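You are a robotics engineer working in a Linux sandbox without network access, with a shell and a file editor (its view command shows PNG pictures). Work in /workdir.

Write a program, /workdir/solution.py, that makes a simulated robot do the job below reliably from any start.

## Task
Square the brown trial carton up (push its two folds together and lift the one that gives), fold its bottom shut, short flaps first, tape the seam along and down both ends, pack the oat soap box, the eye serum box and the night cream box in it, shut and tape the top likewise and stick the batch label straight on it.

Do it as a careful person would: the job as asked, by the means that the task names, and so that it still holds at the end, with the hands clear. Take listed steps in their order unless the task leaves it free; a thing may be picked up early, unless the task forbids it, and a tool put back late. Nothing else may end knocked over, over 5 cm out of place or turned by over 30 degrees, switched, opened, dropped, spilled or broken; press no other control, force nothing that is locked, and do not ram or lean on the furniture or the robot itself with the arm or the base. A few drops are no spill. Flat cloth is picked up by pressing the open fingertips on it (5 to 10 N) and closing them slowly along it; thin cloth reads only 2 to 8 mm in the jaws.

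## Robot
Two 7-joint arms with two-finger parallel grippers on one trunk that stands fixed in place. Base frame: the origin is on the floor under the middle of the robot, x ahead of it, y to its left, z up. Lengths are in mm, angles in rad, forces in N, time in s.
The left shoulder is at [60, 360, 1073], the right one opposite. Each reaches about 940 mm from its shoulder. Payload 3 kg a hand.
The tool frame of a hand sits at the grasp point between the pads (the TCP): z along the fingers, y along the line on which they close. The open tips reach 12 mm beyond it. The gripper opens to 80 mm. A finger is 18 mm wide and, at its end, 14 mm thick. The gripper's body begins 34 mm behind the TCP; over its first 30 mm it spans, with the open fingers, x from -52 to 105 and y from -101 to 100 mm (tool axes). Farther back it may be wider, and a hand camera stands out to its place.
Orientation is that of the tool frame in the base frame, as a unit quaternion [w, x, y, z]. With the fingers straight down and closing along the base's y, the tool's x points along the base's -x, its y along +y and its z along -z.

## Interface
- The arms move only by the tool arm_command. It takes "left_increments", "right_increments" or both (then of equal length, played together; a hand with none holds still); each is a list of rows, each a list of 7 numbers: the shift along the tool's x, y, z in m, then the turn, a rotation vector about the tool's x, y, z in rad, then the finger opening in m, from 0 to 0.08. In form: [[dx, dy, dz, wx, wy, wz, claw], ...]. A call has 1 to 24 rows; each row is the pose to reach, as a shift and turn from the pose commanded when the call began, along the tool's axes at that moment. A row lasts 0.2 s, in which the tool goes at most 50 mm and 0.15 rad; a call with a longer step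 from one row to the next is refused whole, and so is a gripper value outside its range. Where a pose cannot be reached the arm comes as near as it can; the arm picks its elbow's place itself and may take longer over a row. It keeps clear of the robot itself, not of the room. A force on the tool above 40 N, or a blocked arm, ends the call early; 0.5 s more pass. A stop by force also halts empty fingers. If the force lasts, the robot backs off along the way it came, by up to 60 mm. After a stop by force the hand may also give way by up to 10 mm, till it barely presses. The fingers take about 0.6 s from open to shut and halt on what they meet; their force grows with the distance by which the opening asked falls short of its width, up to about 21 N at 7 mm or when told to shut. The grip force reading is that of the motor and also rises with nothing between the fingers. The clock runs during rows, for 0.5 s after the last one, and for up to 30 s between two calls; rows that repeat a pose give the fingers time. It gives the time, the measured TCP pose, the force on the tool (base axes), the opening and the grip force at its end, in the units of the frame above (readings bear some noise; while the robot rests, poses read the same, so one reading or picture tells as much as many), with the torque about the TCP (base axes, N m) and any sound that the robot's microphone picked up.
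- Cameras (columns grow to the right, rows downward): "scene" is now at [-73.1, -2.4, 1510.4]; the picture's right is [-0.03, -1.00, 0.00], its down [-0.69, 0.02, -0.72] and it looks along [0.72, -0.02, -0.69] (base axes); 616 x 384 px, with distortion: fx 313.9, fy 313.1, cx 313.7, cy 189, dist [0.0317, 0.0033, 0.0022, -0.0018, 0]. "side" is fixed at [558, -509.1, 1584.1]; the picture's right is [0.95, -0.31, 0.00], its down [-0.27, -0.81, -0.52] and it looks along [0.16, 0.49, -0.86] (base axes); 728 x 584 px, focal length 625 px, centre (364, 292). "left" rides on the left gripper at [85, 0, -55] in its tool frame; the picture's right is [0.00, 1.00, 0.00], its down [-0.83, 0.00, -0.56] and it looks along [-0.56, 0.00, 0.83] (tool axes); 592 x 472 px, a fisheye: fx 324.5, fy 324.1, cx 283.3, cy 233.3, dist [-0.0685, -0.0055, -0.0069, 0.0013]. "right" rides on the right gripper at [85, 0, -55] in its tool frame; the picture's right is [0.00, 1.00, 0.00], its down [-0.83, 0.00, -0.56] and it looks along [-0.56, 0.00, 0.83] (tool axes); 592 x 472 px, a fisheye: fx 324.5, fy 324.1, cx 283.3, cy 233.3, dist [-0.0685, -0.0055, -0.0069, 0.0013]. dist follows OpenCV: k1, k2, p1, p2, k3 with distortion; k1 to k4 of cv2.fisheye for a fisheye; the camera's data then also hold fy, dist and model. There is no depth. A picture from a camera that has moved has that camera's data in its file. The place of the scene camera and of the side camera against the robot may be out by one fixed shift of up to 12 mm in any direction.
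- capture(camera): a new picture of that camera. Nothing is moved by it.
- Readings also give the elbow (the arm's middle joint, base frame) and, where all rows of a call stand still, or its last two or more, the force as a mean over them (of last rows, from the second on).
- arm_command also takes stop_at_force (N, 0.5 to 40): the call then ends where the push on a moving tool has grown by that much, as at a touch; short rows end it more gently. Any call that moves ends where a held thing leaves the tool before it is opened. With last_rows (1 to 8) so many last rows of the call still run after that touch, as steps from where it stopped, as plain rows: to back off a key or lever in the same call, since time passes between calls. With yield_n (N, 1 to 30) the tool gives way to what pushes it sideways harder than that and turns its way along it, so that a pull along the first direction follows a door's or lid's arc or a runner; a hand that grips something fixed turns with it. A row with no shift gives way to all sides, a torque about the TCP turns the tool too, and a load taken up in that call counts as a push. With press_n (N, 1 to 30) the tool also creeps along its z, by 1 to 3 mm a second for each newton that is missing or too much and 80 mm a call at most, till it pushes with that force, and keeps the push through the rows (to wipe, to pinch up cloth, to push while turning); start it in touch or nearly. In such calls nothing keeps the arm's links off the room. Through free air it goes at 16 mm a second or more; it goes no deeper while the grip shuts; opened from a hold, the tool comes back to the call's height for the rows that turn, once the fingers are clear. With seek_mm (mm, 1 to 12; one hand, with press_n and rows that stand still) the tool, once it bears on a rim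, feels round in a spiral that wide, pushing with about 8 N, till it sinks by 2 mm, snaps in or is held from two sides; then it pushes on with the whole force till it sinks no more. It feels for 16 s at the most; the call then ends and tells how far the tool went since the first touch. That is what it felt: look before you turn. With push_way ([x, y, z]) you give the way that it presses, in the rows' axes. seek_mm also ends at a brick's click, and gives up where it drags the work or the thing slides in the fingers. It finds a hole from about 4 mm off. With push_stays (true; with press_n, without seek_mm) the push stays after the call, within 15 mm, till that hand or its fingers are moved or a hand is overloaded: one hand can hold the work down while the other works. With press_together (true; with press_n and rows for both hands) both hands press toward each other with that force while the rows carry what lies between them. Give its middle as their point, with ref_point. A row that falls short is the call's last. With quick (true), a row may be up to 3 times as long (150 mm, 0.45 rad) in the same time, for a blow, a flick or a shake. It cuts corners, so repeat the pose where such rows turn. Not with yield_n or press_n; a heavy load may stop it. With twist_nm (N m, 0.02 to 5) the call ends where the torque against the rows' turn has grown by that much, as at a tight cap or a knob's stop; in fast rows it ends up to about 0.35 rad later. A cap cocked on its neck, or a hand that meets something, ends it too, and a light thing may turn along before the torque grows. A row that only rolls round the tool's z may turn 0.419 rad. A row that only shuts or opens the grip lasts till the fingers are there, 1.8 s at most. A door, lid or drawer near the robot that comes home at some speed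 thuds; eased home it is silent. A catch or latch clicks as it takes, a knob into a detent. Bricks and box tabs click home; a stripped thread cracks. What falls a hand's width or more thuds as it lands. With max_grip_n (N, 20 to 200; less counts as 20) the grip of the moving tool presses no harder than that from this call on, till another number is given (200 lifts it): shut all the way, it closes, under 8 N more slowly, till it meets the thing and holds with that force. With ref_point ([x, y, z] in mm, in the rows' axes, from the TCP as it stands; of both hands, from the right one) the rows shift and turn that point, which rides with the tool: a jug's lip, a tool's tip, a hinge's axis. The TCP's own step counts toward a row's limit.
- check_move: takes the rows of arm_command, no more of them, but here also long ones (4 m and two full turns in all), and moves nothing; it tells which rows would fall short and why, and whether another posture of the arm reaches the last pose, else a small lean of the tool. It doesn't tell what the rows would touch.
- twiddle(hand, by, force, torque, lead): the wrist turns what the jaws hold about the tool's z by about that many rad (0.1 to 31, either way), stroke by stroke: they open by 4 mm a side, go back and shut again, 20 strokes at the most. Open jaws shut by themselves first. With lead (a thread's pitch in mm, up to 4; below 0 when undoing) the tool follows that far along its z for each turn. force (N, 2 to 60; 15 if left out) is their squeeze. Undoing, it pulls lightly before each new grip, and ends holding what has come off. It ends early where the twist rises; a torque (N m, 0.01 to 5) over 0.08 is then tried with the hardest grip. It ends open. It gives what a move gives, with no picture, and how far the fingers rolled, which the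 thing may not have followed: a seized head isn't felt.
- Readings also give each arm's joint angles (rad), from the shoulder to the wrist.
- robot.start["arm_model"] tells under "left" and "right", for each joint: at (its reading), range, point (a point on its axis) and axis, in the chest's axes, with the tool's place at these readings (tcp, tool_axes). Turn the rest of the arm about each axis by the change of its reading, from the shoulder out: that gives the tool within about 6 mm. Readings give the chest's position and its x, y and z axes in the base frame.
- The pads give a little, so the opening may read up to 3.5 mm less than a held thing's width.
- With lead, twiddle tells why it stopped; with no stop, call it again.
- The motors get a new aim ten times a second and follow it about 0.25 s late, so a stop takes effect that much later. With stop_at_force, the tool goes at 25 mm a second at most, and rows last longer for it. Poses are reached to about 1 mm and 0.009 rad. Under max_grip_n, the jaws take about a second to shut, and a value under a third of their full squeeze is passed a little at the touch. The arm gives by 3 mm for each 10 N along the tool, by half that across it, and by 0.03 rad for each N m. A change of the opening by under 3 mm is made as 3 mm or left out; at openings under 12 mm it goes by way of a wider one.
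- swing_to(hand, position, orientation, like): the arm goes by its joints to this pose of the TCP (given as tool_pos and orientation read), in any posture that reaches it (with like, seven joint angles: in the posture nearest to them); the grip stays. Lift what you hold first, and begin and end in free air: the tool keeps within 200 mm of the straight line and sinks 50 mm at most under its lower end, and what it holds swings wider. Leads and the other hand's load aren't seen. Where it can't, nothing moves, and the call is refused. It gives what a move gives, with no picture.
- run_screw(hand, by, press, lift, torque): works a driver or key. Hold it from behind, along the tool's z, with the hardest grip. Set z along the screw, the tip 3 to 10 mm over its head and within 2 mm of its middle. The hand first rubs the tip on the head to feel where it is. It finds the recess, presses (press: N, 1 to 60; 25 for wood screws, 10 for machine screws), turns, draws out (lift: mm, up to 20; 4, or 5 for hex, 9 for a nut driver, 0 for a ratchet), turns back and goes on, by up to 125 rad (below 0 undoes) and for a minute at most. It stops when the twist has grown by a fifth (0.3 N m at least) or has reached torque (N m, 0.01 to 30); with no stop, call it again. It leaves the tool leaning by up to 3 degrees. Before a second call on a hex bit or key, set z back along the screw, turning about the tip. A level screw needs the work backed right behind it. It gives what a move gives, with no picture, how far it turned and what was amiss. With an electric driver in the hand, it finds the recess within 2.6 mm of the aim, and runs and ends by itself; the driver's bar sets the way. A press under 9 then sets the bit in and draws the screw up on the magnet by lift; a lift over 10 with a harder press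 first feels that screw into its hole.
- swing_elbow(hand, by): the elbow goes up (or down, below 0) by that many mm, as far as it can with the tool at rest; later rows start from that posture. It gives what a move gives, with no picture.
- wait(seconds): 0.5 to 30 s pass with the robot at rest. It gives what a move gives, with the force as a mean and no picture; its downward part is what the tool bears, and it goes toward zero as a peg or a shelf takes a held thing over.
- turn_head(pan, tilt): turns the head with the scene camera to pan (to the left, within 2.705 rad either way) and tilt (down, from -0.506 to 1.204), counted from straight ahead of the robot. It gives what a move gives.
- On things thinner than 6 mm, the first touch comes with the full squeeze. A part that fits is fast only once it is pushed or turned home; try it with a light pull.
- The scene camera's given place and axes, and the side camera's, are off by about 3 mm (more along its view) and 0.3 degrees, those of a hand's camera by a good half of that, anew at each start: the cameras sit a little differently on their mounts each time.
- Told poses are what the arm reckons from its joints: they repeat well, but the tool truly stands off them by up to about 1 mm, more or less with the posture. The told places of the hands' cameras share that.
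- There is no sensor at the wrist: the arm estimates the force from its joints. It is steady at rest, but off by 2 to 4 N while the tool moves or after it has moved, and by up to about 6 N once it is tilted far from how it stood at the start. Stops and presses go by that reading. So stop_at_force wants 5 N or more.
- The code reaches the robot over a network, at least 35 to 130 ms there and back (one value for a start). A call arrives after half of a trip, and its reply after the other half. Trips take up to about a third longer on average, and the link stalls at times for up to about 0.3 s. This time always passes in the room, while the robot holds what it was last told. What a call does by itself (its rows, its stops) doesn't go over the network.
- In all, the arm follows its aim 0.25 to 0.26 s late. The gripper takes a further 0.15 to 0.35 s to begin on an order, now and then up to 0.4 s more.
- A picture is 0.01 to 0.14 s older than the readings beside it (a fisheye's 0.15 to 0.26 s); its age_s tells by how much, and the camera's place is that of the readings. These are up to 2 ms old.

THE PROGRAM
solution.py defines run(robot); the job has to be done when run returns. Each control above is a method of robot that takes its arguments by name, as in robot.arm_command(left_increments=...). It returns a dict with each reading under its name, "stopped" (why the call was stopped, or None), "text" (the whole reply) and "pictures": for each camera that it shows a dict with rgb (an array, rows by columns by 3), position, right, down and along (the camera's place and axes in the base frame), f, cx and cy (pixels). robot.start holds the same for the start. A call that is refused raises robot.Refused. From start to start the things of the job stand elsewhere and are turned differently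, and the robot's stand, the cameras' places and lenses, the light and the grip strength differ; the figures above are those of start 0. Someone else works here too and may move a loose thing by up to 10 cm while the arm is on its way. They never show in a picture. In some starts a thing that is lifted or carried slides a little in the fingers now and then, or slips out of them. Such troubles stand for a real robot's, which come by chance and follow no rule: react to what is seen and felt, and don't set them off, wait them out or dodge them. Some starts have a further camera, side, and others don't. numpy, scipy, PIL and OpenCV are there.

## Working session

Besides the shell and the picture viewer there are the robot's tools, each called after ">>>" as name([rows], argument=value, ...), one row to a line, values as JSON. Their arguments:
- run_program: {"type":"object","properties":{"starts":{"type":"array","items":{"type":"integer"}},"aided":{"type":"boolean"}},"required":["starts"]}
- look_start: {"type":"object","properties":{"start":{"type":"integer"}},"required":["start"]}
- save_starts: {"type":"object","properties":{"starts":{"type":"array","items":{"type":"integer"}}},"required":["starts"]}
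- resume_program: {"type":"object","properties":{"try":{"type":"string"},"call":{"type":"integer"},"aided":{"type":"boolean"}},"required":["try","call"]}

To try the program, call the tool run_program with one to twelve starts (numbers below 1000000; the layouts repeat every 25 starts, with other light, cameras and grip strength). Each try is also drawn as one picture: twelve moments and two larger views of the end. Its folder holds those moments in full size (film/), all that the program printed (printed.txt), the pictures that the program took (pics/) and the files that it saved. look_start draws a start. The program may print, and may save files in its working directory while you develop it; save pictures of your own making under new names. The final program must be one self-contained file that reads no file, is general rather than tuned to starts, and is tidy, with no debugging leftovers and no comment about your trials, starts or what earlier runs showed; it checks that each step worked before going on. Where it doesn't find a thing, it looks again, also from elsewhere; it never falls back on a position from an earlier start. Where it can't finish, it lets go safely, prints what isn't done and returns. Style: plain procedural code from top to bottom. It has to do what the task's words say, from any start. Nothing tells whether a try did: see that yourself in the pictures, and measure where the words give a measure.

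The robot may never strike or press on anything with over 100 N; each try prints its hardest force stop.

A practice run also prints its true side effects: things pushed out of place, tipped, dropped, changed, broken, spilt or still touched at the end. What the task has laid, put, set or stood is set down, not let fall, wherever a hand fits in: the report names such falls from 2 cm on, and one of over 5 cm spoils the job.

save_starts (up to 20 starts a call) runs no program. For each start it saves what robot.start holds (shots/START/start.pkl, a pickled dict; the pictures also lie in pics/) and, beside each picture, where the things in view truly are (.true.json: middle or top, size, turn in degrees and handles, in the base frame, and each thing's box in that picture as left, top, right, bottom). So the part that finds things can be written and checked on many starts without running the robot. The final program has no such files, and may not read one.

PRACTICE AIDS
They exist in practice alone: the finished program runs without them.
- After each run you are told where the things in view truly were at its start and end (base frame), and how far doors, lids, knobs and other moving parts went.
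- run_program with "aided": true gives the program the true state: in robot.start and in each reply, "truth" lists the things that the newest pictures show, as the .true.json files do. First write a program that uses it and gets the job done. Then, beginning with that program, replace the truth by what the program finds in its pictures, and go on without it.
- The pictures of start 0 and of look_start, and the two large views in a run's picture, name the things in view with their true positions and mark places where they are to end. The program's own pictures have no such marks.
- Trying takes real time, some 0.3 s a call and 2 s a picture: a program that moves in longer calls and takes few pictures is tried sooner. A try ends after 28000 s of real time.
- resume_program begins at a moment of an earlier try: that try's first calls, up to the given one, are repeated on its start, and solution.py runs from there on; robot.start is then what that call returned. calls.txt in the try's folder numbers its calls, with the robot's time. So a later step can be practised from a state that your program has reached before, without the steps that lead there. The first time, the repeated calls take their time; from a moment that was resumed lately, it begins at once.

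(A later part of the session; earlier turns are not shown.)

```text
truly, at the start (base frame, mm): brown trial carton middle [682.0, 62.0, 732.0], turned -86.0 degrees; oat soap box middle [732.0, -362.0, 745.0], turned 148.0 degrees; brown trial carton inside top [638.0, 59.0, 808.0], turned -86.0 degrees; eye serum box middle [864.0, -295.0, 747.0], turned 161.0 degrees; night cream box middle [681.0, -265.0, 750.0], turned -44.0 degrees; batch label middle [720.0, 308.0, 805.0], turned -101.0 degrees; brown trial carton back bottom flap middle [605.0, -94.0, 741.0], turned to 0.0 degrees (shut 90.0, open 0.0); brown trial carton left bottom flap middle [595.0, 91.0, 738.0], turned to 0.0 degrees (shut 90.0, open 0.0); brown trial carton back wall middle [693.0, -88.0, 741.0], turned to 178.0 degrees (shut 90.0, open 0.0); brown trial carton left wall middle [680.0, 97.0, 738.0], turned to 2.0 degrees (shut 90.0, open 0.0); brown trial carton front bottom flap middle [594.0, 55.0, 732.0], turned to 0.0 degrees (shut 90.0, open 0.0); label feeder middle [745.0, 303.0, 767.0], turned -101.0 degrees; brown trial carton left top flap middle [764.0, 103.0, 738.0], turned to 0.0 degrees (shut 90.0, open 0.0); brown trial carton front top flap middle [771.0, 69.0, 732.0], turned to 0.0 degrees (shut 90.0, open 0.0); brown trial carton back top flap middle [782.0, -81.0, 741.0], turned to 0.0 degrees (shut 90.0, open 0.0)
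truly, at the end (base frame, mm): brown trial carton middle [784.0, -31.0, 782.0], turned -91.0 degrees; oat soap box middle [673.0, -30.0, 748.0], turned 0.0 degrees; brown trial carton inside top [707.0, -30.0, 738.0], turned -91.0 degrees; eye serum box middle [684.0, -29.0, 791.0], turned -1.0 degrees; night cream box middle [752.0, -30.0, 758.0], turned 175.0 degrees; batch label middle [676.0, -32.0, 835.0], turned -180.0 degrees; label feeder middle [745.0, 303.0, 767.0], turned -101.0 degrees
truly, parts that move: brown trial carton back bottom flap turns from 90 (shut) to 0 (open) degrees: 0 at the start, -74.2 to 90.3 on the way, 90 at the end; brown trial carton left bottom flap turns from 90 (shut) to 0 (open) degrees: 0 at the start, 0 to 148.8 on the way, 89.7 at the end; brown trial carton back wall turns from 90 (shut) to 0 (open) degrees: 178 at the start, 45 to 178 on the way, 91.1 at the end; brown trial carton left wall turns from 90 (shut) to 0 (open) degrees: 2 at the start, 2 to 135 on the way, 88.9 at the end; brown trial carton front bottom flap turns from 90 (shut) to 0 (open) degrees: 0 at the start, -76.4 to 90.3 on the way, 90 at the end; brown trial carton left top flap turns from 90 (shut) to 0 (open) degrees: 0 at the start, 0 to 149 on the way, 89.9 at the end; brown trial carton front top flap turns from 90 (shut) to 0 (open) degrees: 0 at the start, -73.8 to 90.3 on the way, 90.2 at the end; brown trial carton back top flap turns from 90 (shut) to 0 (open) degrees: 0 at the start, -75.2 to 90.3 on the way, 90.2 at the end
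The carton is packed, taped and labelled.
END @680 t=1540.1 real=1842

start 210: the program ran to its end; ended at 723 s after 347 calls; force stops 0; side effects: none; picture: runs/089_start210/film.png
truly, at the start (base frame, mm): oat soap box middle [820.0, -60.0, 745.0], turned -92.0 degrees; brown trial carton inside top [690.0, 255.0, 808.0], turned -90.0 degrees; eye serum box middle [759.0, -195.0, 747.0], turned -42.0 degrees; night cream box middle [643.0, -265.0, 750.0], turned -14.0 degrees; batch label middle [675.0, 465.0, 805.0], turned -90.0 degrees; brown trial carton left bottom flap middle [650.0, 290.0, 738.0], turned to 0.0 degrees (shut 90.0, open 0.0); label feeder middle [701.0, 465.0, 767.0], turned -90.0 degrees; brown trial carton front bottom flap middle [646.0, 255.0, 732.0], turned to 0.0 degrees (shut 90.0, open 0.0); brown trial carton left wall middle [735.0, 290.0, 738.0], turned to 2.0 degrees (shut 90.0, open 0.0); brown trial carton left top flap middle [820.0, 290.0, 738.0], turned to 0.0 degrees (shut 90.0, open 0.0); brown trial carton back bottom flap middle [646.0, 105.0, 741.0], turned to 0.0 degrees (shut 90.0, open 0.0); brown trial carton front top flap middle [824.0, 255.0, 732.0], turned to 0.0 degrees (shut 90.0, open 0.0); brown trial carton back wall middle [735.0, 105.0, 741.0], turned to 178.0 degrees (shut 90.0, open 0.0); brown trial carton right bottom flap middle [650.0, 70.0, 734.0], turned to -0.0 degrees (shut 90.0, open 0.0); blue tape gun middle [764.0, 619.0, 759.0], turned 10.0 degrees; brown trial carton right wall middle [735.0, 70.0, 734.0], turned to 2.0 degrees (shut 90.0, open 0.0)
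truly, at the end (base frame, mm): brown trial carton middle [607.0, 116.0, 856.0], turned -141.0 degrees; oat soap box middle [611.0, -352.0, 745.0], turned -180.0 degrees; brown trial carton inside top [656.0, 57.0, 901.0], turned -141.0 degrees; eye serum box middle [813.0, -354.0, 747.0], turned -179.0 degrees; night cream box middle [701.0, -354.0, 750.0], turned -90.0 degrees; batch label middle [675.0, 465.0, 805.0], turned -90.0 degrees; label feeder middle [701.0, 465.0, 767.0], turned -90.0 degrees; brown trial carton front bottom flap middle [631.0, 87.0, 907.0], turned to 90.2 degrees (shut 90.0, open 0.0); brown trial carton left bottom flap middle [711.0, 103.0, 903.0], turned to 90.1 degrees (shut 90.0, open 0.0); blue tape gun middle [686.0, 612.0, 757.0], turned 60.0 degrees; brown trial carton left wall middle [741.0, 127.0, 856.0], turned to 88.8 degrees (shut 90.0, open 0.0)
truly, parts that move: brown trial carton left bottom flap turns from 90 (shut) to 0 (open) degrees: 0 at the start, 0 to 150.5 on the way, 90.1 at the end; brown trial carton front bottom flap turns from 90 (shut) to 0 (open) degrees: 0 at the start, -76.2 to 90.3 on the way, 90.2 at the end; brown trial carton left wall turns from 90 (shut) to 0 (open) degrees: 2 at the start, 2 to 135 on the way, 88.8 at the end; brown trial carton left top flap turns from 90 (shut) to 0 (open) degrees: 0 at the start, 0 to 0 on the way, 0 at the end; brown trial carton back bottom flap turns from 90 (shut) to 0 (open) degrees: 0 at the start, -74.7 to 90.3 on the way, 90.3 at the end; brown trial carton front top flap turns from 90 (shut) to 0 (open) degrees: 0 at the start, -0.4 to 1.2 on the way, 0.5 at the end; brown trial carton back wall turns from 90 (shut) to 0 (open) degrees: 178 at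 the start, 45 to 178 on the way, 91.2 at the end; brown trial carton right bottom flap turns from 90 (shut) to 0 (open) degrees: -0 at the start, -0 to 152.1 on the way, 90.3 at the end
Stopped: the tape gun was not found. Not done: tape the bottom, slide the carton clear, turn it upright, open out its top, pack the oat soap box, pack the night cream box, pack the eye serum box, foldEND @347 t=722.7 real=894

start 211: the program ran to its end; ended at 1503 s after 663 calls; force stops 0; side effects: none; picture: runs/089_start211/film.png
truly, at the start (base frame, mm): brown trial carton middle [735.0, 305.0, 732.0], turned -90.0 degrees; oat soap box middle [692.0, -212.0, 745.0], turned 38.0 degrees; brown trial carton inside top [690.0, 305.0, 808.0], turned -90.0 degrees; eye serum box middle [817.0, -70.0, 747.0], turned 119.0 degrees; night cream box middle [639.0, -77.0, 750.0], turned 87.0 degrees; batch label middle [675.0, 515.0, 805.0], turned -90.0 degrees; brown trial carton left bottom flap middle [650.0, 340.0, 738.0], turned to 0.0 degrees (shut 90.0, open 0.0); brown trial carton front bottom flap middle [646.0, 305.0, 732.0], turned to 0.0 degrees (shut 90.0, open 0.0); label feeder middle [701.0, 515.0, 767.0], turned -90.0 degrees; brown trial carton left wall middle [735.0, 340.0, 738.0], turned to 2.0 degrees (shut 90.0, open 0.0); brown trial carton back bottom flap middle [646.0, 155.0, 741.0], turned to 0.0 degrees (shut 90.0, open 0.0); brown trial carton right bottom flap middle [650.0, 120.0, 734.0], turned to -0.0 degrees (shut 90.0, open 0.0); brown trial carton right wall middle [735.0, 120.0, 734.0], turned to 2.0 degrees (shut 90.0, open 0.0); brown trial carton back wall middle [735.0, 155.0, 741.0], turned to 178.0 degrees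 (shut 90.0, open 0.0)
truly, at the end (base frame, mm): brown trial carton middle [786.0, 33.0, 782.0], turned -92.0 degrees; oat soap box middle [676.0, 34.0, 748.0], turned -180.0 degrees; brown trial carton inside top [710.0, 37.0, 738.0], turned -92.0 degrees; eye serum box middle [686.0, 34.0, 786.0], turned 180.0 degrees; night cream box middle [755.0, 35.0, 754.0], turned 0.0 degrees; batch label middle [676.0, 39.0, 835.0], turned 179.0 degrees; label feeder middle [701.0, 515.0, 767.0], turned -90.0 degrees
truly, parts that move: brown trial carton left bottom flap turns from 90 (shut) to 0 (open) degrees: 0 at the start, 0 to 151.1 on the way, 89.7 at the end; brown trial carton front bottom flap turns from 90 (shut) to 0 (open) degrees: 0 at the start, -76.7 to 90.3 on the way, 90 at the end; brown trial carton left wall turns from 90 (shut) to 0 (open) degrees: 2 at the start, 2 to 135 on the way, 87.5 at the end; brown trial carton back bottom flap turns from 90 (shut) to 0 (open) degrees: 0 at the start, -74.4 to 90.3 on the way, 90 at the end; brown trial carton right bottom flap turns from 90 (shut) to 0 (open) degrees: -0 at the start, -0 to 152.3 on the way, 89.7 at the end; brown trial carton right wall turns from 90 (shut) to 0 (open) degrees: 2 at the start, 2 to 135 on the way, 87.5 at the end; brown trial carton back wall turns from 90 (shut) to 0 (open) degrees: 178 at the start, 45 to 178 on the way, 92.5 at the end; brown trial carton back top flap turns from 90 (shut) to 0 (open) degrees: 0 at the start, -75.4 to 90.3 on the way, 90.2 at the end
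The carton is packed, taped and labelled.
END @663 t=1503.3 real=1817

start 215: the program ran to its end; ended at 1507 s after 664 calls; force stops 0; side effects: none; picture: runs/089_start215/film.png
truly, at the start (base frame, mm): oat soap box middle [674.0, -360.0, 745.0], turned 79.0 degrees; brown trial carton inside top [690.0, 105.0, 808.0], turned -90.0 degrees; eye serum box middle [793.0, -276.0, 747.0], turned 153.0 degrees; night cream box middle [590.0, -219.0, 750.0], turned -57.0 degrees; batch label middle [675.0, 315.0, 805.0], turned -90.0 degrees; brown trial carton left bottom flap middle [650.0, 140.0, 738.0], turned to 0.0 degrees (shut 90.0, open 0.0); label feeder middle [701.0, 315.0, 767.0], turned -90.0 degrees; brown trial carton front bottom flap middle [646.0, 105.0, 732.0], turned to 0.0 degrees (shut 90.0, open 0.0); brown trial carton left wall middle [735.0, 140.0, 738.0], turned to 2.0 degrees (shut 90.0, open 0.0); brown trial carton back bottom flap middle [646.0, -45.0, 741.0], turned to 0.0 degrees (shut 90.0, open 0.0); brown trial carton left top flap middle [820.0, 140.0, 738.0], turned to 0.0 degrees (shut 90.0, open 0.0); brown trial carton back wall middle [735.0, -45.0, 741.0], turned to 178.0 degrees (shut 90.0, open 0.0); brown trial carton front top flap middle [824.0, 105.0, 732.0], turned to 0.0 degrees (shut 90.0, open 0.0)
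truly, at the end (base frame, mm): brown trial carton middle [783.0, -19.0, 782.0], turned -91.0 degrees; oat soap box middle [673.0, -19.0, 748.0], turned -180.0 degrees; brown trial carton inside top [707.0, -17.0, 738.0], turned -91.0 degrees; eye serum box middle [683.0, -18.0, 786.0], turned 0.0 degrees; night cream box middle [752.0, -19.0, 754.0], turned -90.0 degrees; batch label middle [673.0, -15.0, 835.0], turned 179.0 degrees; label feeder middle [700.0, 315.0, 767.0], turned -90.0 degrees; blue tape gun middle [763.0, 478.0, 759.0], turned 10.0 degrees
truly, parts that move: brown trial carton left bottom flap turns from 90 (shut) to 0 (open) degrees: 0 at the start, 0 to 150.4 on the way, 89.7 at the end; brown trial carton front bottom flap turns from 90 (shut) to 0 (open) degrees: 0 at the start, -76.1 to 90.3 on the way, 90 at the end; brown trial carton left wall turns from 90 (shut) to 0 (open) degrees: 2 at the start, 2 to 135 on the way, 88.5 at the end; brown trial carton back bottom flap turns from 90 (shut) to 0 (open) degrees: 0 at the start, -74.7 to 90.3 on the way, 90 at the end; brown trial carton left top flap turns from 90 (shut) to 0 (open) degrees: 0 at the start, 0 to 150.8 on the way, 89.9 at the end; brown trial carton back wall turns from 90 (shut) to 0 (open) degrees: 178 at the start, 45 to 178 on the way, 91.5 at the end; brown trial carton front top flap turns from 90 (shut) to 0 (open) degrees: 0 at the start, -73.9 to 90.3 on the way, 90.2 at the end; brown trial carton back top flap turns from 90 (shut) to 0 (open) degrees: 0 at the start, -75.7 to 90.3 on the way, 90.2 at the end
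The carton is packed, taped and labelled.
END @664 t=1506.7 real=1860

start 216: the program ran to its end; ended at 687 s after 333 calls; force stops 0; side effects: none; picture: runs/089_start216/film.png
truly, at the start (base frame, mm): brown trial carton middle [735.0, 155.0, 732.0], turned -90.0 degrees; oat soap box middle [608.0, -355.0, 745.0], turned 178.0 degrees; brown trial carton inside top [690.0, 155.0, 808.0], turned -90.0 degrees; eye serum box middle [777.0, -164.0, 747.0], turned -48.0 degrees; night cream box middle [655.0, -265.0, 750.0], turned -57.0 degrees; batch label middle [675.0, 365.0, 805.0], turned -90.0 degrees; brown trial carton left bottom flap middle [650.0, 190.0, 738.0], turned to 0.0 degrees (shut 90.0, open 0.0); brown trial carton front bottom flap middle [646.0, 155.0, 732.0], turned to 0.0 degrees (shut 90.0, open 0.0); label feeder middle [701.0, 365.0, 767.0], turned -90.0 degrees; brown trial carton right bottom flap middle [650.0, -30.0, 734.0], turned to -0.0 degrees (shut 90.0, open 0.0); brown trial carton left wall middle [735.0, 190.0, 738.0], turned to 2.0 degrees (shut 90.0, open 0.0); brown trial carton right wall middle [735.0, -30.0, 734.0], turned to 2.0 degrees (shut 90.0, open 0.0); brown trial carton back bottom flap middle [646.0, 5.0, 741.0], turned to 0.0 degrees (shut 90.0, open 0.0); brown trial carton back wall middle [735.0, 5.0, 741.0], turned to 178.0 degrees (shut 90.0, open 0.0); brown trial carton right top flap middle [820.0, -30.0, 734.0], turned to -0.0 degrees (shut 90.0, open 0.0); brown trial carton left top flap middle [820.0, 190.0, 738.0], turned to 0.0 degrees (shut 90.0, open 0.0)
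truly, at the end (base frame, mm): brown trial carton middle [612.0, 115.0, 856.0], turned -142.0 degrees; oat soap box middle [626.0, -460.0, 745.0], turned 171.0 degrees; brown trial carton inside top [659.0, 54.0, 901.0], turned -142.0 degrees; eye serum box middle [825.0, -459.0, 747.0], turned 173.0 degrees; night cream box middle [716.0, -459.0, 750.0], turned -99.0 degrees; batch label middle [675.0, 365.0, 805.0], turned -90.0 degrees; label feeder middle [701.0, 365.0, 767.0], turned -90.0 degrees; blue tape gun middle [651.0, 523.0, 757.0], turned 55.0 degrees; brown trial carton front bottom flap middle [635.0, 85.0, 907.0], turned to 90.2 degrees (shut 90.0, open 0.0); brown trial carton left bottom flap middle [715.0, 99.0, 903.0], turned to 90.5 degrees (shut 90.0, open 0.0); brown trial carton left wall middle [746.0, 122.0, 856.0], turned to 88.6 degrees (shut 90.0, open 0.0)
truly, parts that move: brown trial carton left bottom flap turns from 90 (shut) to 0 (open) degrees: 0 at the start, 0 to 154.1 on the way, 90.5 at the end; brown trial carton front bottom flap turns from 90 (shut) to 0 (open) degrees: 0 at the start, -75.7 to 90.3 on the way, 90.2 at the end; brown trial carton right bottom flap turns from 90 (shut) to 0 (open) degrees: -0 at the start, -0 to 151.7 on the way, 90.3 at the end; brown trial carton left wall turns from 90 (shut) to 0 (open) degrees: 2 at the start, 2 to 135 on the way, 88.6 at the end; brown trial carton right wall turns from 90 (shut) to 0 (open) degrees: 2 at the start, 2 to 92.5 on the way, 88.6 at the end; brown trial carton back bottom flap turns from 90 (shut) to 0 (open) degrees: 0 at the start, -76.2 to 90.3 on the way, 90.3 at the end; brown trial carton back wall turns from 90 (shut) to 0 (open) degrees: 178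 at the start, 45 to 178 on the way, 91.4 at the end; brown trial carton right top flap turns from 90 (shut) to 0 (open) degrees: -0 at the start, -0 to -0 on the way, 0 at the end
Stopped: the tape gun was not found. Not done: tape the bottom, slide the carton clear, turn it upright, open out its top, pack the oat soap box, pack the night cream box, pack the eye serum box, foldEND @333 t=686.5 real=915
```

```bash
cd /workdir && ./brief 089 150; for s in 210 216; do echo "=== $s"; sed -n '/STEP 6/,$p' runs/089_start$s/log.txt | grep -v -E "^    T |fit " | head -40 | cut -c1-170; done
```

```text
== 089_start0
[6 @179 t=422]    ** 232 heard: snap
   ** 261 heard: snap
[14 @475 t=1094]    ** 513 heard: snap
   ** 542 heard: snap
[16 @591 t=1347]     label in hand 69 0.5536814738502874 1.6061624649859942
[17 @632 t=1438]     label 2.703905805326819 30.56834055606761 0.17373568247819549
[19 @674 t=1499] The carton is packed, taped and labelled.
END @678 t=1508.1 real=1804
== 089_start101
[6 @194 t=455]    ** 245 heard: snap
   ** 272 heard: snap
[14 @485 t=1118]    ** 521 heard: snap
   ** 548 heard: snap
[16 @598 t=1369]     label in hand 69 0.16746983221668513 4.794239434904397
[17 @639 t=1459]     label 1.005219414370408 29.377322448866217 1.088784055826011
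[19 @681 t=1519] The carton is packed, taped and labelled.
END @685 t=1528.9 real=1832
== 089_start104
[1 @5 t=7]     TROUBLE park_boxes the boxes could not be set aside 80
    TROUBLE park_boxes the boxes could not be set aside 145
    TROUBLE park_boxes the boxes could not be set aside 210
Stopped: the boxes could not be set aside. Not done: set the boxes aside, square the carton, turn it bottom up, open out its bottom, fold the bottom s
END @217 t=277.5 real=313
== 089_start105
[6 @178 t=429]    ** 229 heard: snap
   ** 249 heard: snap
[11 @385 t=916]    !! 398 stopped in row 4 (right hand): the held thing left the tool; the commanded pose is now the measured one
   !! 419 stopped in row 6 (right hand): the held thing left the tool; the commanded pose is now the measured one
    TROUBLE pack a move was stopped (stopped in row 6 (right hand): the held thing left the tool; the commanded pose is now the measured one) 419
[14 @507 t=1181]    ** 544 heard: snap
   ** 562 heard: snap
[16 @611 t=1427]    !! 625 stopped in row 1 (left hand): the force on the tool passed its limit at 46 N (the readings are from after the stop); the co
    TROUBLE lay_label a move was stopped (stopped in row 1 (left hand): the force on the tool passed its limit at 46 N (the readings are from after th
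    label in hand 69 0.22713041699790576 2.3208013640238705
[17 @675 t=1571]     label 3.6525479887432 30.226619872030575 0.05516416987450157
[19 @717 t=1632] The carton is packed, taped and labelled.
END @721 t=1641.4 real=1928
== 089_start203
[6 @179 t=426]    ** 232 heard: snap
    TROUBLE tape_shut the tape was not cut 260
   ** 261 heard: snap
   ** 328 heard: snap
   ** 347 heard: snap
[14 @561 t=1325]    ** 599 heard: snap
   ** 617 heard: snap
[16 @667 t=1572]    !! 681 stopped in row 1 (left hand): the force on the tool passed its limit at 45 N (the readings are from after the stop); the co
    TROUBLE lay_label a move was stopped (stopped in row 1 (left hand): the force on the tool passed its limit at 45 N (the readings are from after th
    label in hand 69 -0.7452008530563362 -0.17313360126659325
[17 @731 t=1717]     label 4.244918002594663 31.746135182650914 0.13748996455080942
[19 @773 t=1779] The carton is packed, taped and labelled.
END @777 t=1788.8 real=2174
== 089_start207
[6 @187 t=438]    ** 238 heard: snap
   ** 255 heard: snap
[14 @468 t=1100]    ** 505 heard: snap
   ** 523 heard: snap
[16 @573 t=1348]     label in hand 69 0.6269419470063378 4.676921203263914
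[17 @614 t=1440]     label 0.4324341484107273 31.520497539759226 0.3424874745913371
[19 @656 t=1501] The carton is packed, taped and labelled.
END @660 t=1510.1 real=1828
== 089_start208
[6 @178 t=432]    ** 246 heard: snap
   ** 264 heard: snap
[13 @452 t=1086]     TROUBLE fold_flaps it found no way there; nothing moved 457
[14 @491 t=1191]    ** 528 heard: snap
   ** 546 heard: snap
[16 @595 t=1442]     label in hand 69 0.16328310937034063 4.4578979417854105
[17 @636 t=1535]     label 1.7009383752305878 30.981885815638144 0.050066000543552036
[19 @678 t=1599] The carton is packed, taped and labelled.
END @682 t=1608.2 real=1886
== 089_start209
[6 @178 t=417]    ** 230 heard: snap
   ** 248 heard: snap
[11 @384 t=907]    ** 398 heard: thud
   !! 398 stopped in row 7 (right hand): the held thing left the tool; the commanded pose is now the measured one
    TROUBLE pack a move was stopped (stopped in row 7 (right hand): the held thing left the tool; the commanded pose is now the measured one) 398
[14 @489 t=1139]    ** 527 heard: snap
   ** 545 heard: snap
[16 @594 t=1381]     label in hand 69 0.6112434386054695 4.555133357690903
[17 @634 t=1470]     label -0.6495682787271586 30.93636644213532 0.3124943822695059
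[19 @676 t=1531] The carton is packed, taped and labelled.
END @680 t=1540.1 real=1842
== 089_start210
[1 @5 t=6]    !! 21 stopped in row 4 (right hand): the held thing left the tool; the commanded pose is now the measured one
[6 @197 t=460]    ** 250 heard: snap
   ** 269 heard: snap
   ** 274 heard: thud
   !! 274 stopped in row 21 (left hand): the held thing left the tool; the commanded pose is now the measured one
    TROUBLE tape_shut a move was stopped (stopped in row 21 (left hand): the held thing left the tool; the commanded pose is now the measured one) 274
    TROUBLE tape_shut the tape gun was not found 306
    TROUBLE tape_shut the tape gun was not found 339
Stopped: the tape gun was not found. Not done: tape the bottom, slide the carton clear, turn it upright, open out its top, pack the oat soap box, pack
END @347 t=722.7 real=894
== 089_start211
[6 @186 t=440]    ** 239 heard: snap
   ** 256 heard: snap
[14 @470 t=1096]    ** 508 heard: snap
   ** 526 heard: snap
[16 @576 t=1342]     label in hand 69 1.5737929537885772e-15 3.499999999999999
[17 @617 t=1432]     label 4.182805439174124 33.64490265694486 0.20087366819495855
[19 @659 t=1494] The carton is packed, taped and labelled.
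END @663 t=1503.3 real=1817
== 089_start215
[6 @178 t=427]    ** 231 heard: snap
   ** 254 heard: snap
[14 @468 t=1098]    ** 506 heard: snap
   ** 528 heard: snap
[16 @577 t=1346]     label in hand 69 0.8770572334637992 -0.9168919741809769
[17 @618 t=1436]     label 4.279725866725025 33.18558754681042 0.267655747384822
[19 @660 t=1497] The carton is packed, taped and labelled.
END @664 t=1506.7 real=1860
== 089_start216
[6 @179 t=421]    ** 232 heard: snap
   ** 255 heard: snap
   ** 260 heard: thud
   !! 260 stopped in row 19 (left hand): the held thing left the tool; the commanded pose is now the measured one
    TROUBLE tape_shut a move was stopped (stopped in row 19 (left hand): the held thing left the tool; the commanded pose is now the measured one) 260
    TROUBLE tape_shut the tape gun was not found 292
    TROUBLE tape_shut the tape gun was not found 325
Stopped: the tape gun was not found. Not done: tape the bottom, slide the carton clear, turn it upright, open out its top, pack the oat soap box, pack
END @333 t=686.5 real=915
=== 210
STEP 6 tape the bottom @197 t=460
> take_gun @200 t=464
    white [671.2 468.4   0. ] 0.94 ([675.0, 465.0, 805.0], -90.0, 0)
    white [669.5 465.7   0. ] 0.97 ([675.0, 465.0, 805.0], -90.0, 0)
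    gun [717.1 595.2  10.3] 0.84 None
    gun [717.5 593.9  10.5] 0.95 ([764.0, 619.0, 759.0], 10.0, 0)
    [nip] @215 l [717.4 593.8 777.9] e[-0.1 -0.1 -0.1] F[ 0.1 -0.7 -0.2] g21.7
    gun [716.7 644.8  10.5] 0.95 ([763.0, 670.0, 759.0], 10.0, 0)
    [deep] @224 l [716.8 644.8 744.6] e[ 0.1 -0.   0.3] F[0.1 0.5 0.8] g39.9
        gun in hand [-50.9  17.   -8.1] [array([ 41. ,  -0.5, -19.7])] droop 7.5
> tack_flaps @235 t=519
    [hold] @237 r [591.9   6.2 921.6] e[ 1.4  0.7 10.1] F[-3.3 -1.  17.8] g69.2
    roller @239 [ 21.6   1.3 933.2] e [-0.5  1.3  0. ] F [-1.5 -0.7] M 0.18 T 0.05 g22.0 R [-3.3 17.6] 
        gun in hand [-50.9  17.4  -7.4] [array([ 41.7,  -0.7, -20.4])] droop 8.4
    roller @241 [ 21.9   0.3 923.4] e [-0.2  0.3  0.3] F [-1.6 -1.7] M 0.21 T 0.01 g22.0 R [-3.1 17.2] 
    roller @242 [ 22.2   0.2 920.3] e [0.1 0.2 1.2] F [-1.6 -0.7] M 0.07 T -0.05 g22.0 R [-3.7 17.8] 
    roller @243 [ 19.1  -0.  920.2] e [-3.  -0.   5.1] F [-0.7  5.1] M -0.51 T -0.68 g22.0 R [-3.1 17.4] r
    roller @244 [ 20.8   0.2 920. ] e [-5.3  0.2  5.9] F [-4.1  5.5] M -0.93 T -1.05 g22.0 R [-2.6 16.9] rr
    roller @245 [ 97.2  -0.2 918.7] e [-6.9 -0.2  7.9] F [-3.2  6.7] M -0.87 T -1.21 g22.0 R [-3.2 17.7] rrr
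    roller @246 [146.6  -0.8 894.6] e [ 0.5 -0.3 -0.4] F [-2.  -1.6] M 0.35 T 0.05 g22.0 R [-3.5 17.4] rrr
    roller @247 [128.8  -0.2 898.2] e [ 6.2  1.1 -1.9] F [ 3.6 -2.7] M 1.01 T 0.71 g22.0 R [-4.  17.4] rrrr
    roller @248 [128.8  -0.3 867.5] e [ 6.1  1.  -2.6] F [ 4.2 -1.5] M 1.20 T 0.81 g22.0 R [-3.7 17.9] rrrrrr
    roller @249 [127.7  -0.2 866.5] e [ 5.8  1.2 -2. ] F [ 2.8 -3.3] M 0.85 T 0.67 g22.0 R [-2.4 17.5] 
   ** 250 heard: snap
    roller @250 [127.7  -0.4 867. ] e [ 6.1  1.1 -0.7] F [ 3.9 -1.9] M 0.99 T 0.75 g22.0 R [-4.2 18.8] s
    roller @251 [146.2  -0.2 967.4] e [-0.1 -0.2  0.1] F [-0.3 -2.8] M 0.03 T 0.07 g22.0 R [-2.6 18.3] s
        gun in hand [-51.5  16.3  -7.7] [array([ 41.7,   0.5, -20.1])] droop 8.0
> tape_seam @253 t=556
    [side] @255 r [693.6   3.5 923.2] e[ 1.  -0.5 10.3] F[-6.4 -1.9 21.9] g0.0
    roller @256 [-141.5   -0.2  956. ] e [ 0.4 -0.2 -0.1] F [-1.4 -1.7] M 0.04 T -0.07 g22.0 R [-6.2 22.4] 
    roller @257 [-136.7    0.6  862. ] e [ 1.6  0.6 -0.1] F [-2.3 -3.1] M -0.14 T 0.07 g22.0 R [-5.9 22.4] 
    roller @258 [-124.8   -0.7  862.3] e [-4.2 -0.7  0.7] F [-4.7 -2.6] M -0.55 T -0.63 g22.0 R [-4.4 21.7] 
    roller @259 [-121.8   -0.4  861.3] e [-8.  -0.4  0. ] F [-7.8 -4. ] M -0.98 T -1.12 g22.0 R [-1.5 20.5] r
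    roller @260 [-121.7    0.   901.6] e [-7.9  0.  -0.7] F [-5.8 -2.8] M -1.03 T -1.07 g22.0 R [-1.4 20.1] rrr
    roller @261 [-108.4   -0.2  924.7] e [ 1.5 -0.2 -0. ] F [-2.3 -2.5] M 0.18 T 0.15 g22.0 R [-0.9 19.7] rrr
    roller @262 [ -6.5  -0.8 920. ] e [-3.6 -0.8  6.2] F [-2.3  5.6] M -0.74 T -0.93 g22.0 R [-1.3 19.8] rrrrrr
    roller @263 [ 98.2  -0.6 919. ] e [-5.9 -0.6  8.2] F [-2.2  6.5] M -1.05 T -1.22 g22.0 R [-1.2 19.9] rrrrrrrrr
    roller @264 [146.3  -0.8 895.6] e [ 0.1 -0.3  0.6] F [-1.6 -1.5] M 0.29 T -0.04 g22.0 R [-1.5 20.1] rrrrrrrrr
    roller @265 [129.8  -0.7 898.3] e [ 7.1  0.6 -1.8] F [ 4.6 -2.7] M 0.99 T 0.83 g22.0 R [-2.1 20.4] rrrrrrrrrr
    roller @266 [125.9  -0.8 902.2] e [ 7.6  1.2 -3. ] F [ 5.8 -1.1] M 1.20 T 0.89 g22.4 R [-2.3 20.8] rrrrrrrrrr
=== 216
STEP 6 tape the bottom @179 t=421
> take_gun @182 t=424
    white [679.5 365.5  -0. ] 0.94 ([675.0, 365.0, 805.0], -90.0, 0)
    white [670.9 365.7  -0.2] 0.96 ([675.0, 365.0, 805.0], -90.0, 0)
    gun [718.5 494.1  10.5] 0.95 ([764.0, 519.0, 759.0], 10.0, 0)
    [nip] @197 l [718.2 494.  778.3] e[-0.3 -0.1  0.3] F[-0.1  0.3  0.8] g21.8
    gun [718.3 545.   10.9] 0.95 ([763.0, 570.0, 759.0], 10.0, 0)
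    [deep] @206 l [718.5 545.  744.6] e[0.2 0.  0.3] F[-1.6  0.4  0.4] g39.8
        gun in hand [-50.1  17.   -7.6] [array([ 42.9,   0.3, -19.9])] droop 7.9
> tack_flaps @217 t=482
    [hold] @219 r [594.3   4.4 922. ] e[ 1.2  0.8 10.5] F[-0.7 -0.7 18.2] g68.6
    roller @221 [ 22.8  -0.4 932.1] e [ 0.7 -0.4 -1. ] F [-1.3 -2.9] M 0.33 T 0.05 g22.1 R [-0.9 18.4] 
        gun in hand [-50.1  18.   -8.3] [array([ 43.3,   0.8, -19.7])] droop 7.4
    roller @223 [ 22.6  -0.7 923.4] e [ 0.5 -0.7  0.3] F [-0.9 -2.9] M 0.39 T 0.05 g22.1 R [-0.8 18.4] 
    roller @224 [ 22.7  -1.1 919.4] e [ 0.6 -1.1  0.3] F [-0.3 -2.7] M 0.31 T 0.05 g22.1 R [-1.5 18.9] 
    roller @225 [ 19.2  -0.4 919.4] e [-2.9 -0.4  4.3] F [0.2 3. ] M -0.26 T -0.57 g21.8 R [-0.7 18.4] r
    roller @226 [ 20.7  -0.4 918.4] e [-5.4 -0.4  5.1] F [-1.7  4.4] M -0.81 T -1.02 g21.8 R [-0.  17.7] r
    roller @227 [ 98.4  -0.5 915.7] e [-5.8 -0.5  5.8] F [-2.4  5.6] M -0.89 T -1.02 g22.4 R [-0.4 18.1] rrr
    roller @228 [146.7  -0.6 893.5] e [ 0.6 -0.1 -0.7] F [-2.7 -2.5] M 0.40 T 0.08 g22.1 R [-1.6 19. ] rrr
    roller @229 [127.4  -0.5 897.8] e [ 4.8  0.8 -1.4] F [ 2.4 -3.4] M 0.98 T 0.55 g22.1 R [-0.6 18.2] rrrr
    roller @230 [126.6   0.3 867.7] e [ 4.   1.6 -1.5] F [ 1.9 -3.6] M 0.78 T 0.45 g22.4 R [-1.5 19. ] rrrrr
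    roller @231 [125.5  -1.7 866.3] e [ 3.6 -0.2 -1.3] F [ 1.9 -3. ] M 0.71 T 0.49 g22.4 R [-0.5 17.9] 
   ** 232 heard: snap
    roller @232 [125.8  -1.5 866. ] e [ 4.1 -0.1 -0.8] F [ 3.2 -3.2] M 0.93 T 0.55 g22.4 R [-1.  18.2] s
    roller @233 [146.3  -0.2 966.8] e [-0.1 -0.2  0.3] F [-0.5 -3.9] M 0.37 T -0.02 g22.4 R [-1.  18.8] s
        gun in hand [-50.9  16.6  -8.2] [array([ 42.7,   2.3, -19.5])] droop 7.3
> tape_seam @235 t=519
    [side] @237 r [695.5  -0.5 923.7] e[ 0.3  0.7 10.8] F[-2.5 -1.6 20.4] g0.0
    roller @238 [-143.5    1.6  955.2] e [-1.6  1.6 -0. ] F [-0.8 -4. ] M 0.21 T -0.17 g22.1 R [-2.  19.8] 
    roller @239 [-137.3    0.9  861.3] e [1.  0.9 0. ] F [-0.9 -2.9] M 0.22 T 0.08 g22.1 R [-3.3 20.8] 
    roller @240 [-125.2    0.6  861.2] e [-4.6  0.6  0.5] F [-4.7 -2.3] M -0.57 T -0.66 g22.1 R [-2.6 20.2] 
    roller @241 [-121.6    0.2  860.6] e [-7.9  0.2  0.2] F [-6.3 -2.4] M -0.72 T -0.95 g22.1 R [-1.6 20. ] r
    roller @242 [-121.1   -0.   901.2] e [-7.3 -0.  -0.2] F [-5.9 -3.7] M -0.56 T -0.96 g22.1 R [-1.4 19.8] rrr
    roller @243 [-108.3    0.4  923.8] e [ 1.6  0.4 -0.1] F [-1.  -3.8] M 0.30 T 0.19 g22.1 R [-2.3 20.4] rrr
    roller @244 [ -6.4  -0.1 918.3] e [-3.6 -0.1  5.3] F [-2.8  4.5] M -0.70 T -0.70 g22.1 R [-1.7 20.1] rrrrrrr
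    roller @245 [ 99.7  -0.1 916.3] e [-4.5 -0.1  6.3] F [-2.3  5.3] M -0.76 T -0.82 g22.1 R [-1.5 19.7] rrrrrrrrrr
    roller @246 [146.2   0.  894. ] e [ 0.1  0.5 -0.2] F [-1.8 -3.7] M 0.39 T 0.07 g22.1 R [-1.6 20.2] rrrrrrrrrr
    roller @247 [127.6  -0.9 898. ] e [ 4.9  0.4 -1.2] F [ 2.8 -2.8] M 0.85 T 0.73 g22.1 R [-3.2 20. ] rrrrrrrrrrr
    roller @248 [123.3  -1.4 902.5] e [ 4.9  0.7 -1.8] F [ 3.4 -3.7] M 1.03 T 0.77 g22.7 R [-3.6 20.4] rrrrrrrrrrr
    roller @249 [119.2  -2.2 907. ] e [ 5.1  0.6 -2.6] F [ 4.1 -3.5] M 1.04 T 0.88 g23.2 R [-3.9 20.8] rrrrrrrrrrr
```

```bash
cd /workdir && for s in 210 216; do echo "=== $s"; sed -n '/thud/,$p' runs/089_start$s/log.txt | grep -v -E "fit " | head -14 | cut -c1-190; done; awk '$1>=269 && $1<=277' runs/089_start210/joints.txt | cut -c1-110;  awk '$1>=256 && $1<=262' runs/089_start216/joints.txt | cut -c1-110; awk '$1>=256 && $1<=264' runs/089_start211/joints.txt | cut -c1-110; grep -B6 "thud" runs/089_start210/log.txt | cut -c1-150;  grep -B6 "thud" runs/089_start216/log.txt | cut -c1-150
```

```text
=== 210
   ** 274 heard: thud
   !! 274 stopped in row 21 (left hand): the held thing left the tool; the commanded pose is now the measured one
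    TROUBLE tape_shut a move was stopped (stopped in row 21 (left hand): the held thing left the tool; the commanded pose is now the measured one) 274
    T  @285 bb=90 bw=91 fb=90 lb=90 lw=89 rb=90 rw=89 | mid [654.5  56.  856. ] az 39.4 | C [607.0, 116.0, 856.0] y-141 t90 | inside [656.0, 57.0, 901.0] y-141 tNone
> take_gun @285 t=636
    white [669.6 465.7  -0. ] 0.96 ([675.0, 465.0, 805.0], -90.0, 0)
    TROUBLE tape_shut the tape gun was not found 306
    T  @318 bb=90 bw=91 fb=90 lb=90 lw=89 rb=90 rw=89 | mid [654.5  56.  856. ] az 39.4 | C [607.0, 116.0, 856.0] y-141 t90 | inside [656.0, 57.0, 901.0] y-141 tNone
> take_gun @318 t=684
    white [669.6 465.7  -0. ] 0.96 ([675.0, 465.0, 805.0], -90.0, 0)
    TROUBLE tape_shut the tape gun was not found 339
Stopped: the tape gun was not found. Not done: tape the bottom, slide the carton clear, turn it upright, open out its top, pack the oat soap box, pack the night cream box, pack the eye serum
END @347 t=722.7 real=894
=== 216
   ** 260 heard: thud
   !! 260 stopped in row 19 (left hand): the held thing left the tool; the commanded pose is now the measured one
    TROUBLE tape_shut a move was stopped (stopped in row 19 (left hand): the held thing left the tool; the commanded pose is now the measured one) 260
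    T  @271 bb=90 bw=91 fb=90 lb=90 lw=89 rb=90 rw=89 | mid [657.5  53.  856. ] az 37.9 | C [612.0, 115.0, 856.0] y-142 t90 | inside [659.0, 54.0, 901.0] y-142 tNone
> take_gun @271 t=600
    white [671.  365.6  -0.1] 0.96 ([675.0, 365.0, 805.0], -90.0, 0)
    TROUBLE tape_shut the tape gun was not found 292
    T  @304 bb=90 bw=91 fb=90 lb=90 lw=89 rb=90 rw=89 | mid [657.5  53.  856. ] az 37.9 | C [612.0, 115.0, 856.0] y-142 t90 | inside [659.0, 54.0, 901.0] y-142 tNone
> take_gun @304 t=648
    white [670.2 365.6  -0.2] 0.95 ([675.0, 365.0, 805.0], -90.0, 0)
    TROUBLE tape_shut the tape gun was not found 325
Stopped: the tape gun was not found. Not done: tape the bottom, slide the carton clear, turn it upright, open out its top, pack the oat soap box, pack the night cream box, pack the eye serum
END @333 t=686.5 real=915
269 arm_command [ 834.4  210.3 1026.9] [ -5  35  12  94 115  47  87] [ 307  365 1286] | [694.6   4.1 923.3] [ 
270 arm_command [ 841.8  190.6 1142.4] [-3 30 10 87 98 50 97] [ 288  358 1307] | [694.6   4.2 923.3] [  -1   5
272 arm_command [ 842.7  190.7 1141.3] [-3 30 10 87 98 50 97] [ 289  358 1306] | [692.8   4.3 967.7] [  -1   4
273 arm_command [ 691.   397.7 1081.2] [-17  42   1  61  36 115  45] [ 321  436 1254] | [693.    4.  967.5] [ 
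274 arm_command [717.5 643.5 880.3] [-18  39  -6  93   8  41 -18] [ 305  451 1269] | [692.8   3.8 967.6] [  -1
275 arm_command [717.7 643.6 880.4] [-18  39  -6  93   8  41 -18] [ 305  451 1269] | [692.8   3.9 967.7] [  -1
276 arm_command [ 717.4  643.6 1009.5] [-18  29  -7  89   6  55 -17] [ 270  438 1310] | [692.9   3.9 967.6] [ 
277 arm_command [ 717.4  643.4 1010. ] [-18  29  -7  89   6  55 -17] [ 270  438 1310] | [692.8   3.9 967.7] [ 
256 arm_command [ 851.   181.3 1141.2] [ -3  33  10  83  96  50 100] [ 299  357 1296] | [696.2  -0.4 923.7] [ 
258 arm_command [ 851.2  181.1 1140.6] [ -3  32  10  83  96  50 100] [ 299  357 1296] | [695.4  -0.8 967.2] [ 
259 arm_command [ 690.7  397.4 1081.5] [-16  41   0  61  37 115  44] [ 321  433 1256] | [695.   -1.2 967.6] [ 
260 arm_command [719.3 543.4 899.1] [-12  32  -4 102   5  39  -8] [ 290  414 1299] | [694.9  -1.6 967.7] [  -3
261 arm_command [719.2 543.8 899. ] [-12  32  -4 102   4  39  -8] [ 290  414 1299] | [695.   -1.4 967.5] [  -3
262 arm_command [ 719.3  543.5 1009.7] [-11  23  -5  98   3  52  -7] [ 254  406 1332] | [695.2  -1.3 967.4] [ 
256 arm_command [ 839.3  208.5 1028. ] [ -4  35  10  93 116  46  86] [ 309  361 1284] | [700.   -0.1 923.7] [ 
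257 arm_command [ 846.5  189.1 1141.5] [-2 30  9 86 99 49 98] [ 291  355 1304] | [700.   -0.1 923.7] [  -1   5
259 arm_command [ 847.5  189.2 1141.6] [-2 30  9 86 99 49 98] [ 291  355 1304] | [698.7   0.8 967.6] [  -2   5
260 arm_command [ 690.1  397.3 1081.8] [-16  41   0  62  37 115  44] [ 319  434 1258] | [698.6   0.3 967.3] [ 
261 arm_command [716.6 694.2 853. ] [-22  45  -7  86  10  43 -22] [ 318  474 1238] | [698.4   0.5 967.3] [  -2
262 arm_command [718.1 694.9 830.8] [-22  47  -6  86  10  40 -23] [ 323  478 1226] | [698.5   0.4 967.4] [  -2
263 arm_command [716.6 694.6 765.3] [-23  55  -5  83  11  36 -23] [ 338  486 1188] | [698.5   0.5 967.4] [  -2
264 arm_command [717.  694.4 746.2] [-23  57  -5  82  11  34 -23] [ 342  489 1176] | [698.6   0.5 967.2] [  -2
    roller @268 [123.7  -1.5 871.2] e [ 6.9  0.8 -1.7] F [ 3.5 -1.8] M 1.16 T 0.69 g22.4 R [-1.9 20.1] 
   ** 269 heard: snap
    roller @269 [124.1  -0.7 869.4] e [ 7.8  1.7 -2.3] F [ 4.9 -3.5] M 1.35 T 0.90 g22.4 R [-1.9 20.4] s
    roller @270 [146.4  -0.7 968. ] e [-0.  -0.7  0.7] F [-0.4 -1.6] M 0.20 T 0.05 g22.4 R [-1.7 20.2] s
        gun in hand [-52.3  14.8  -7.1] [array([ 40.8,   2.1, -21.2])] droop 9.0
> lay_gun_down @272 t=603
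   ** 274 heard: thud
    roller @254 [103.5  -5.2 888.9] e [ 5.4  0.5 -2.4] F [ 5.  -4.2] M 1.03 T 0.77 g25.2 R [-3.4 20.6] 
   ** 255 heard: snap
    roller @255 [102.3  -5.  886.1] e [ 6.   1.  -2.7] F [ 4.  -4.7] M 0.93 T 0.84 g25.2 R [-3.1 20.2] s
    roller @256 [147.1   0.3 967. ] e [0.7 0.3 0.6] F [-1.4 -3.8] M 0.37 T -0.01 g22.7 R [-2.7 20.4] s
        gun in hand [-52.3  15.2  -5.9] [array([ 41.1,   2.4, -19.7])] droop 8.8
> lay_gun_down @258 t=568
   ** 260 heard: thud
```

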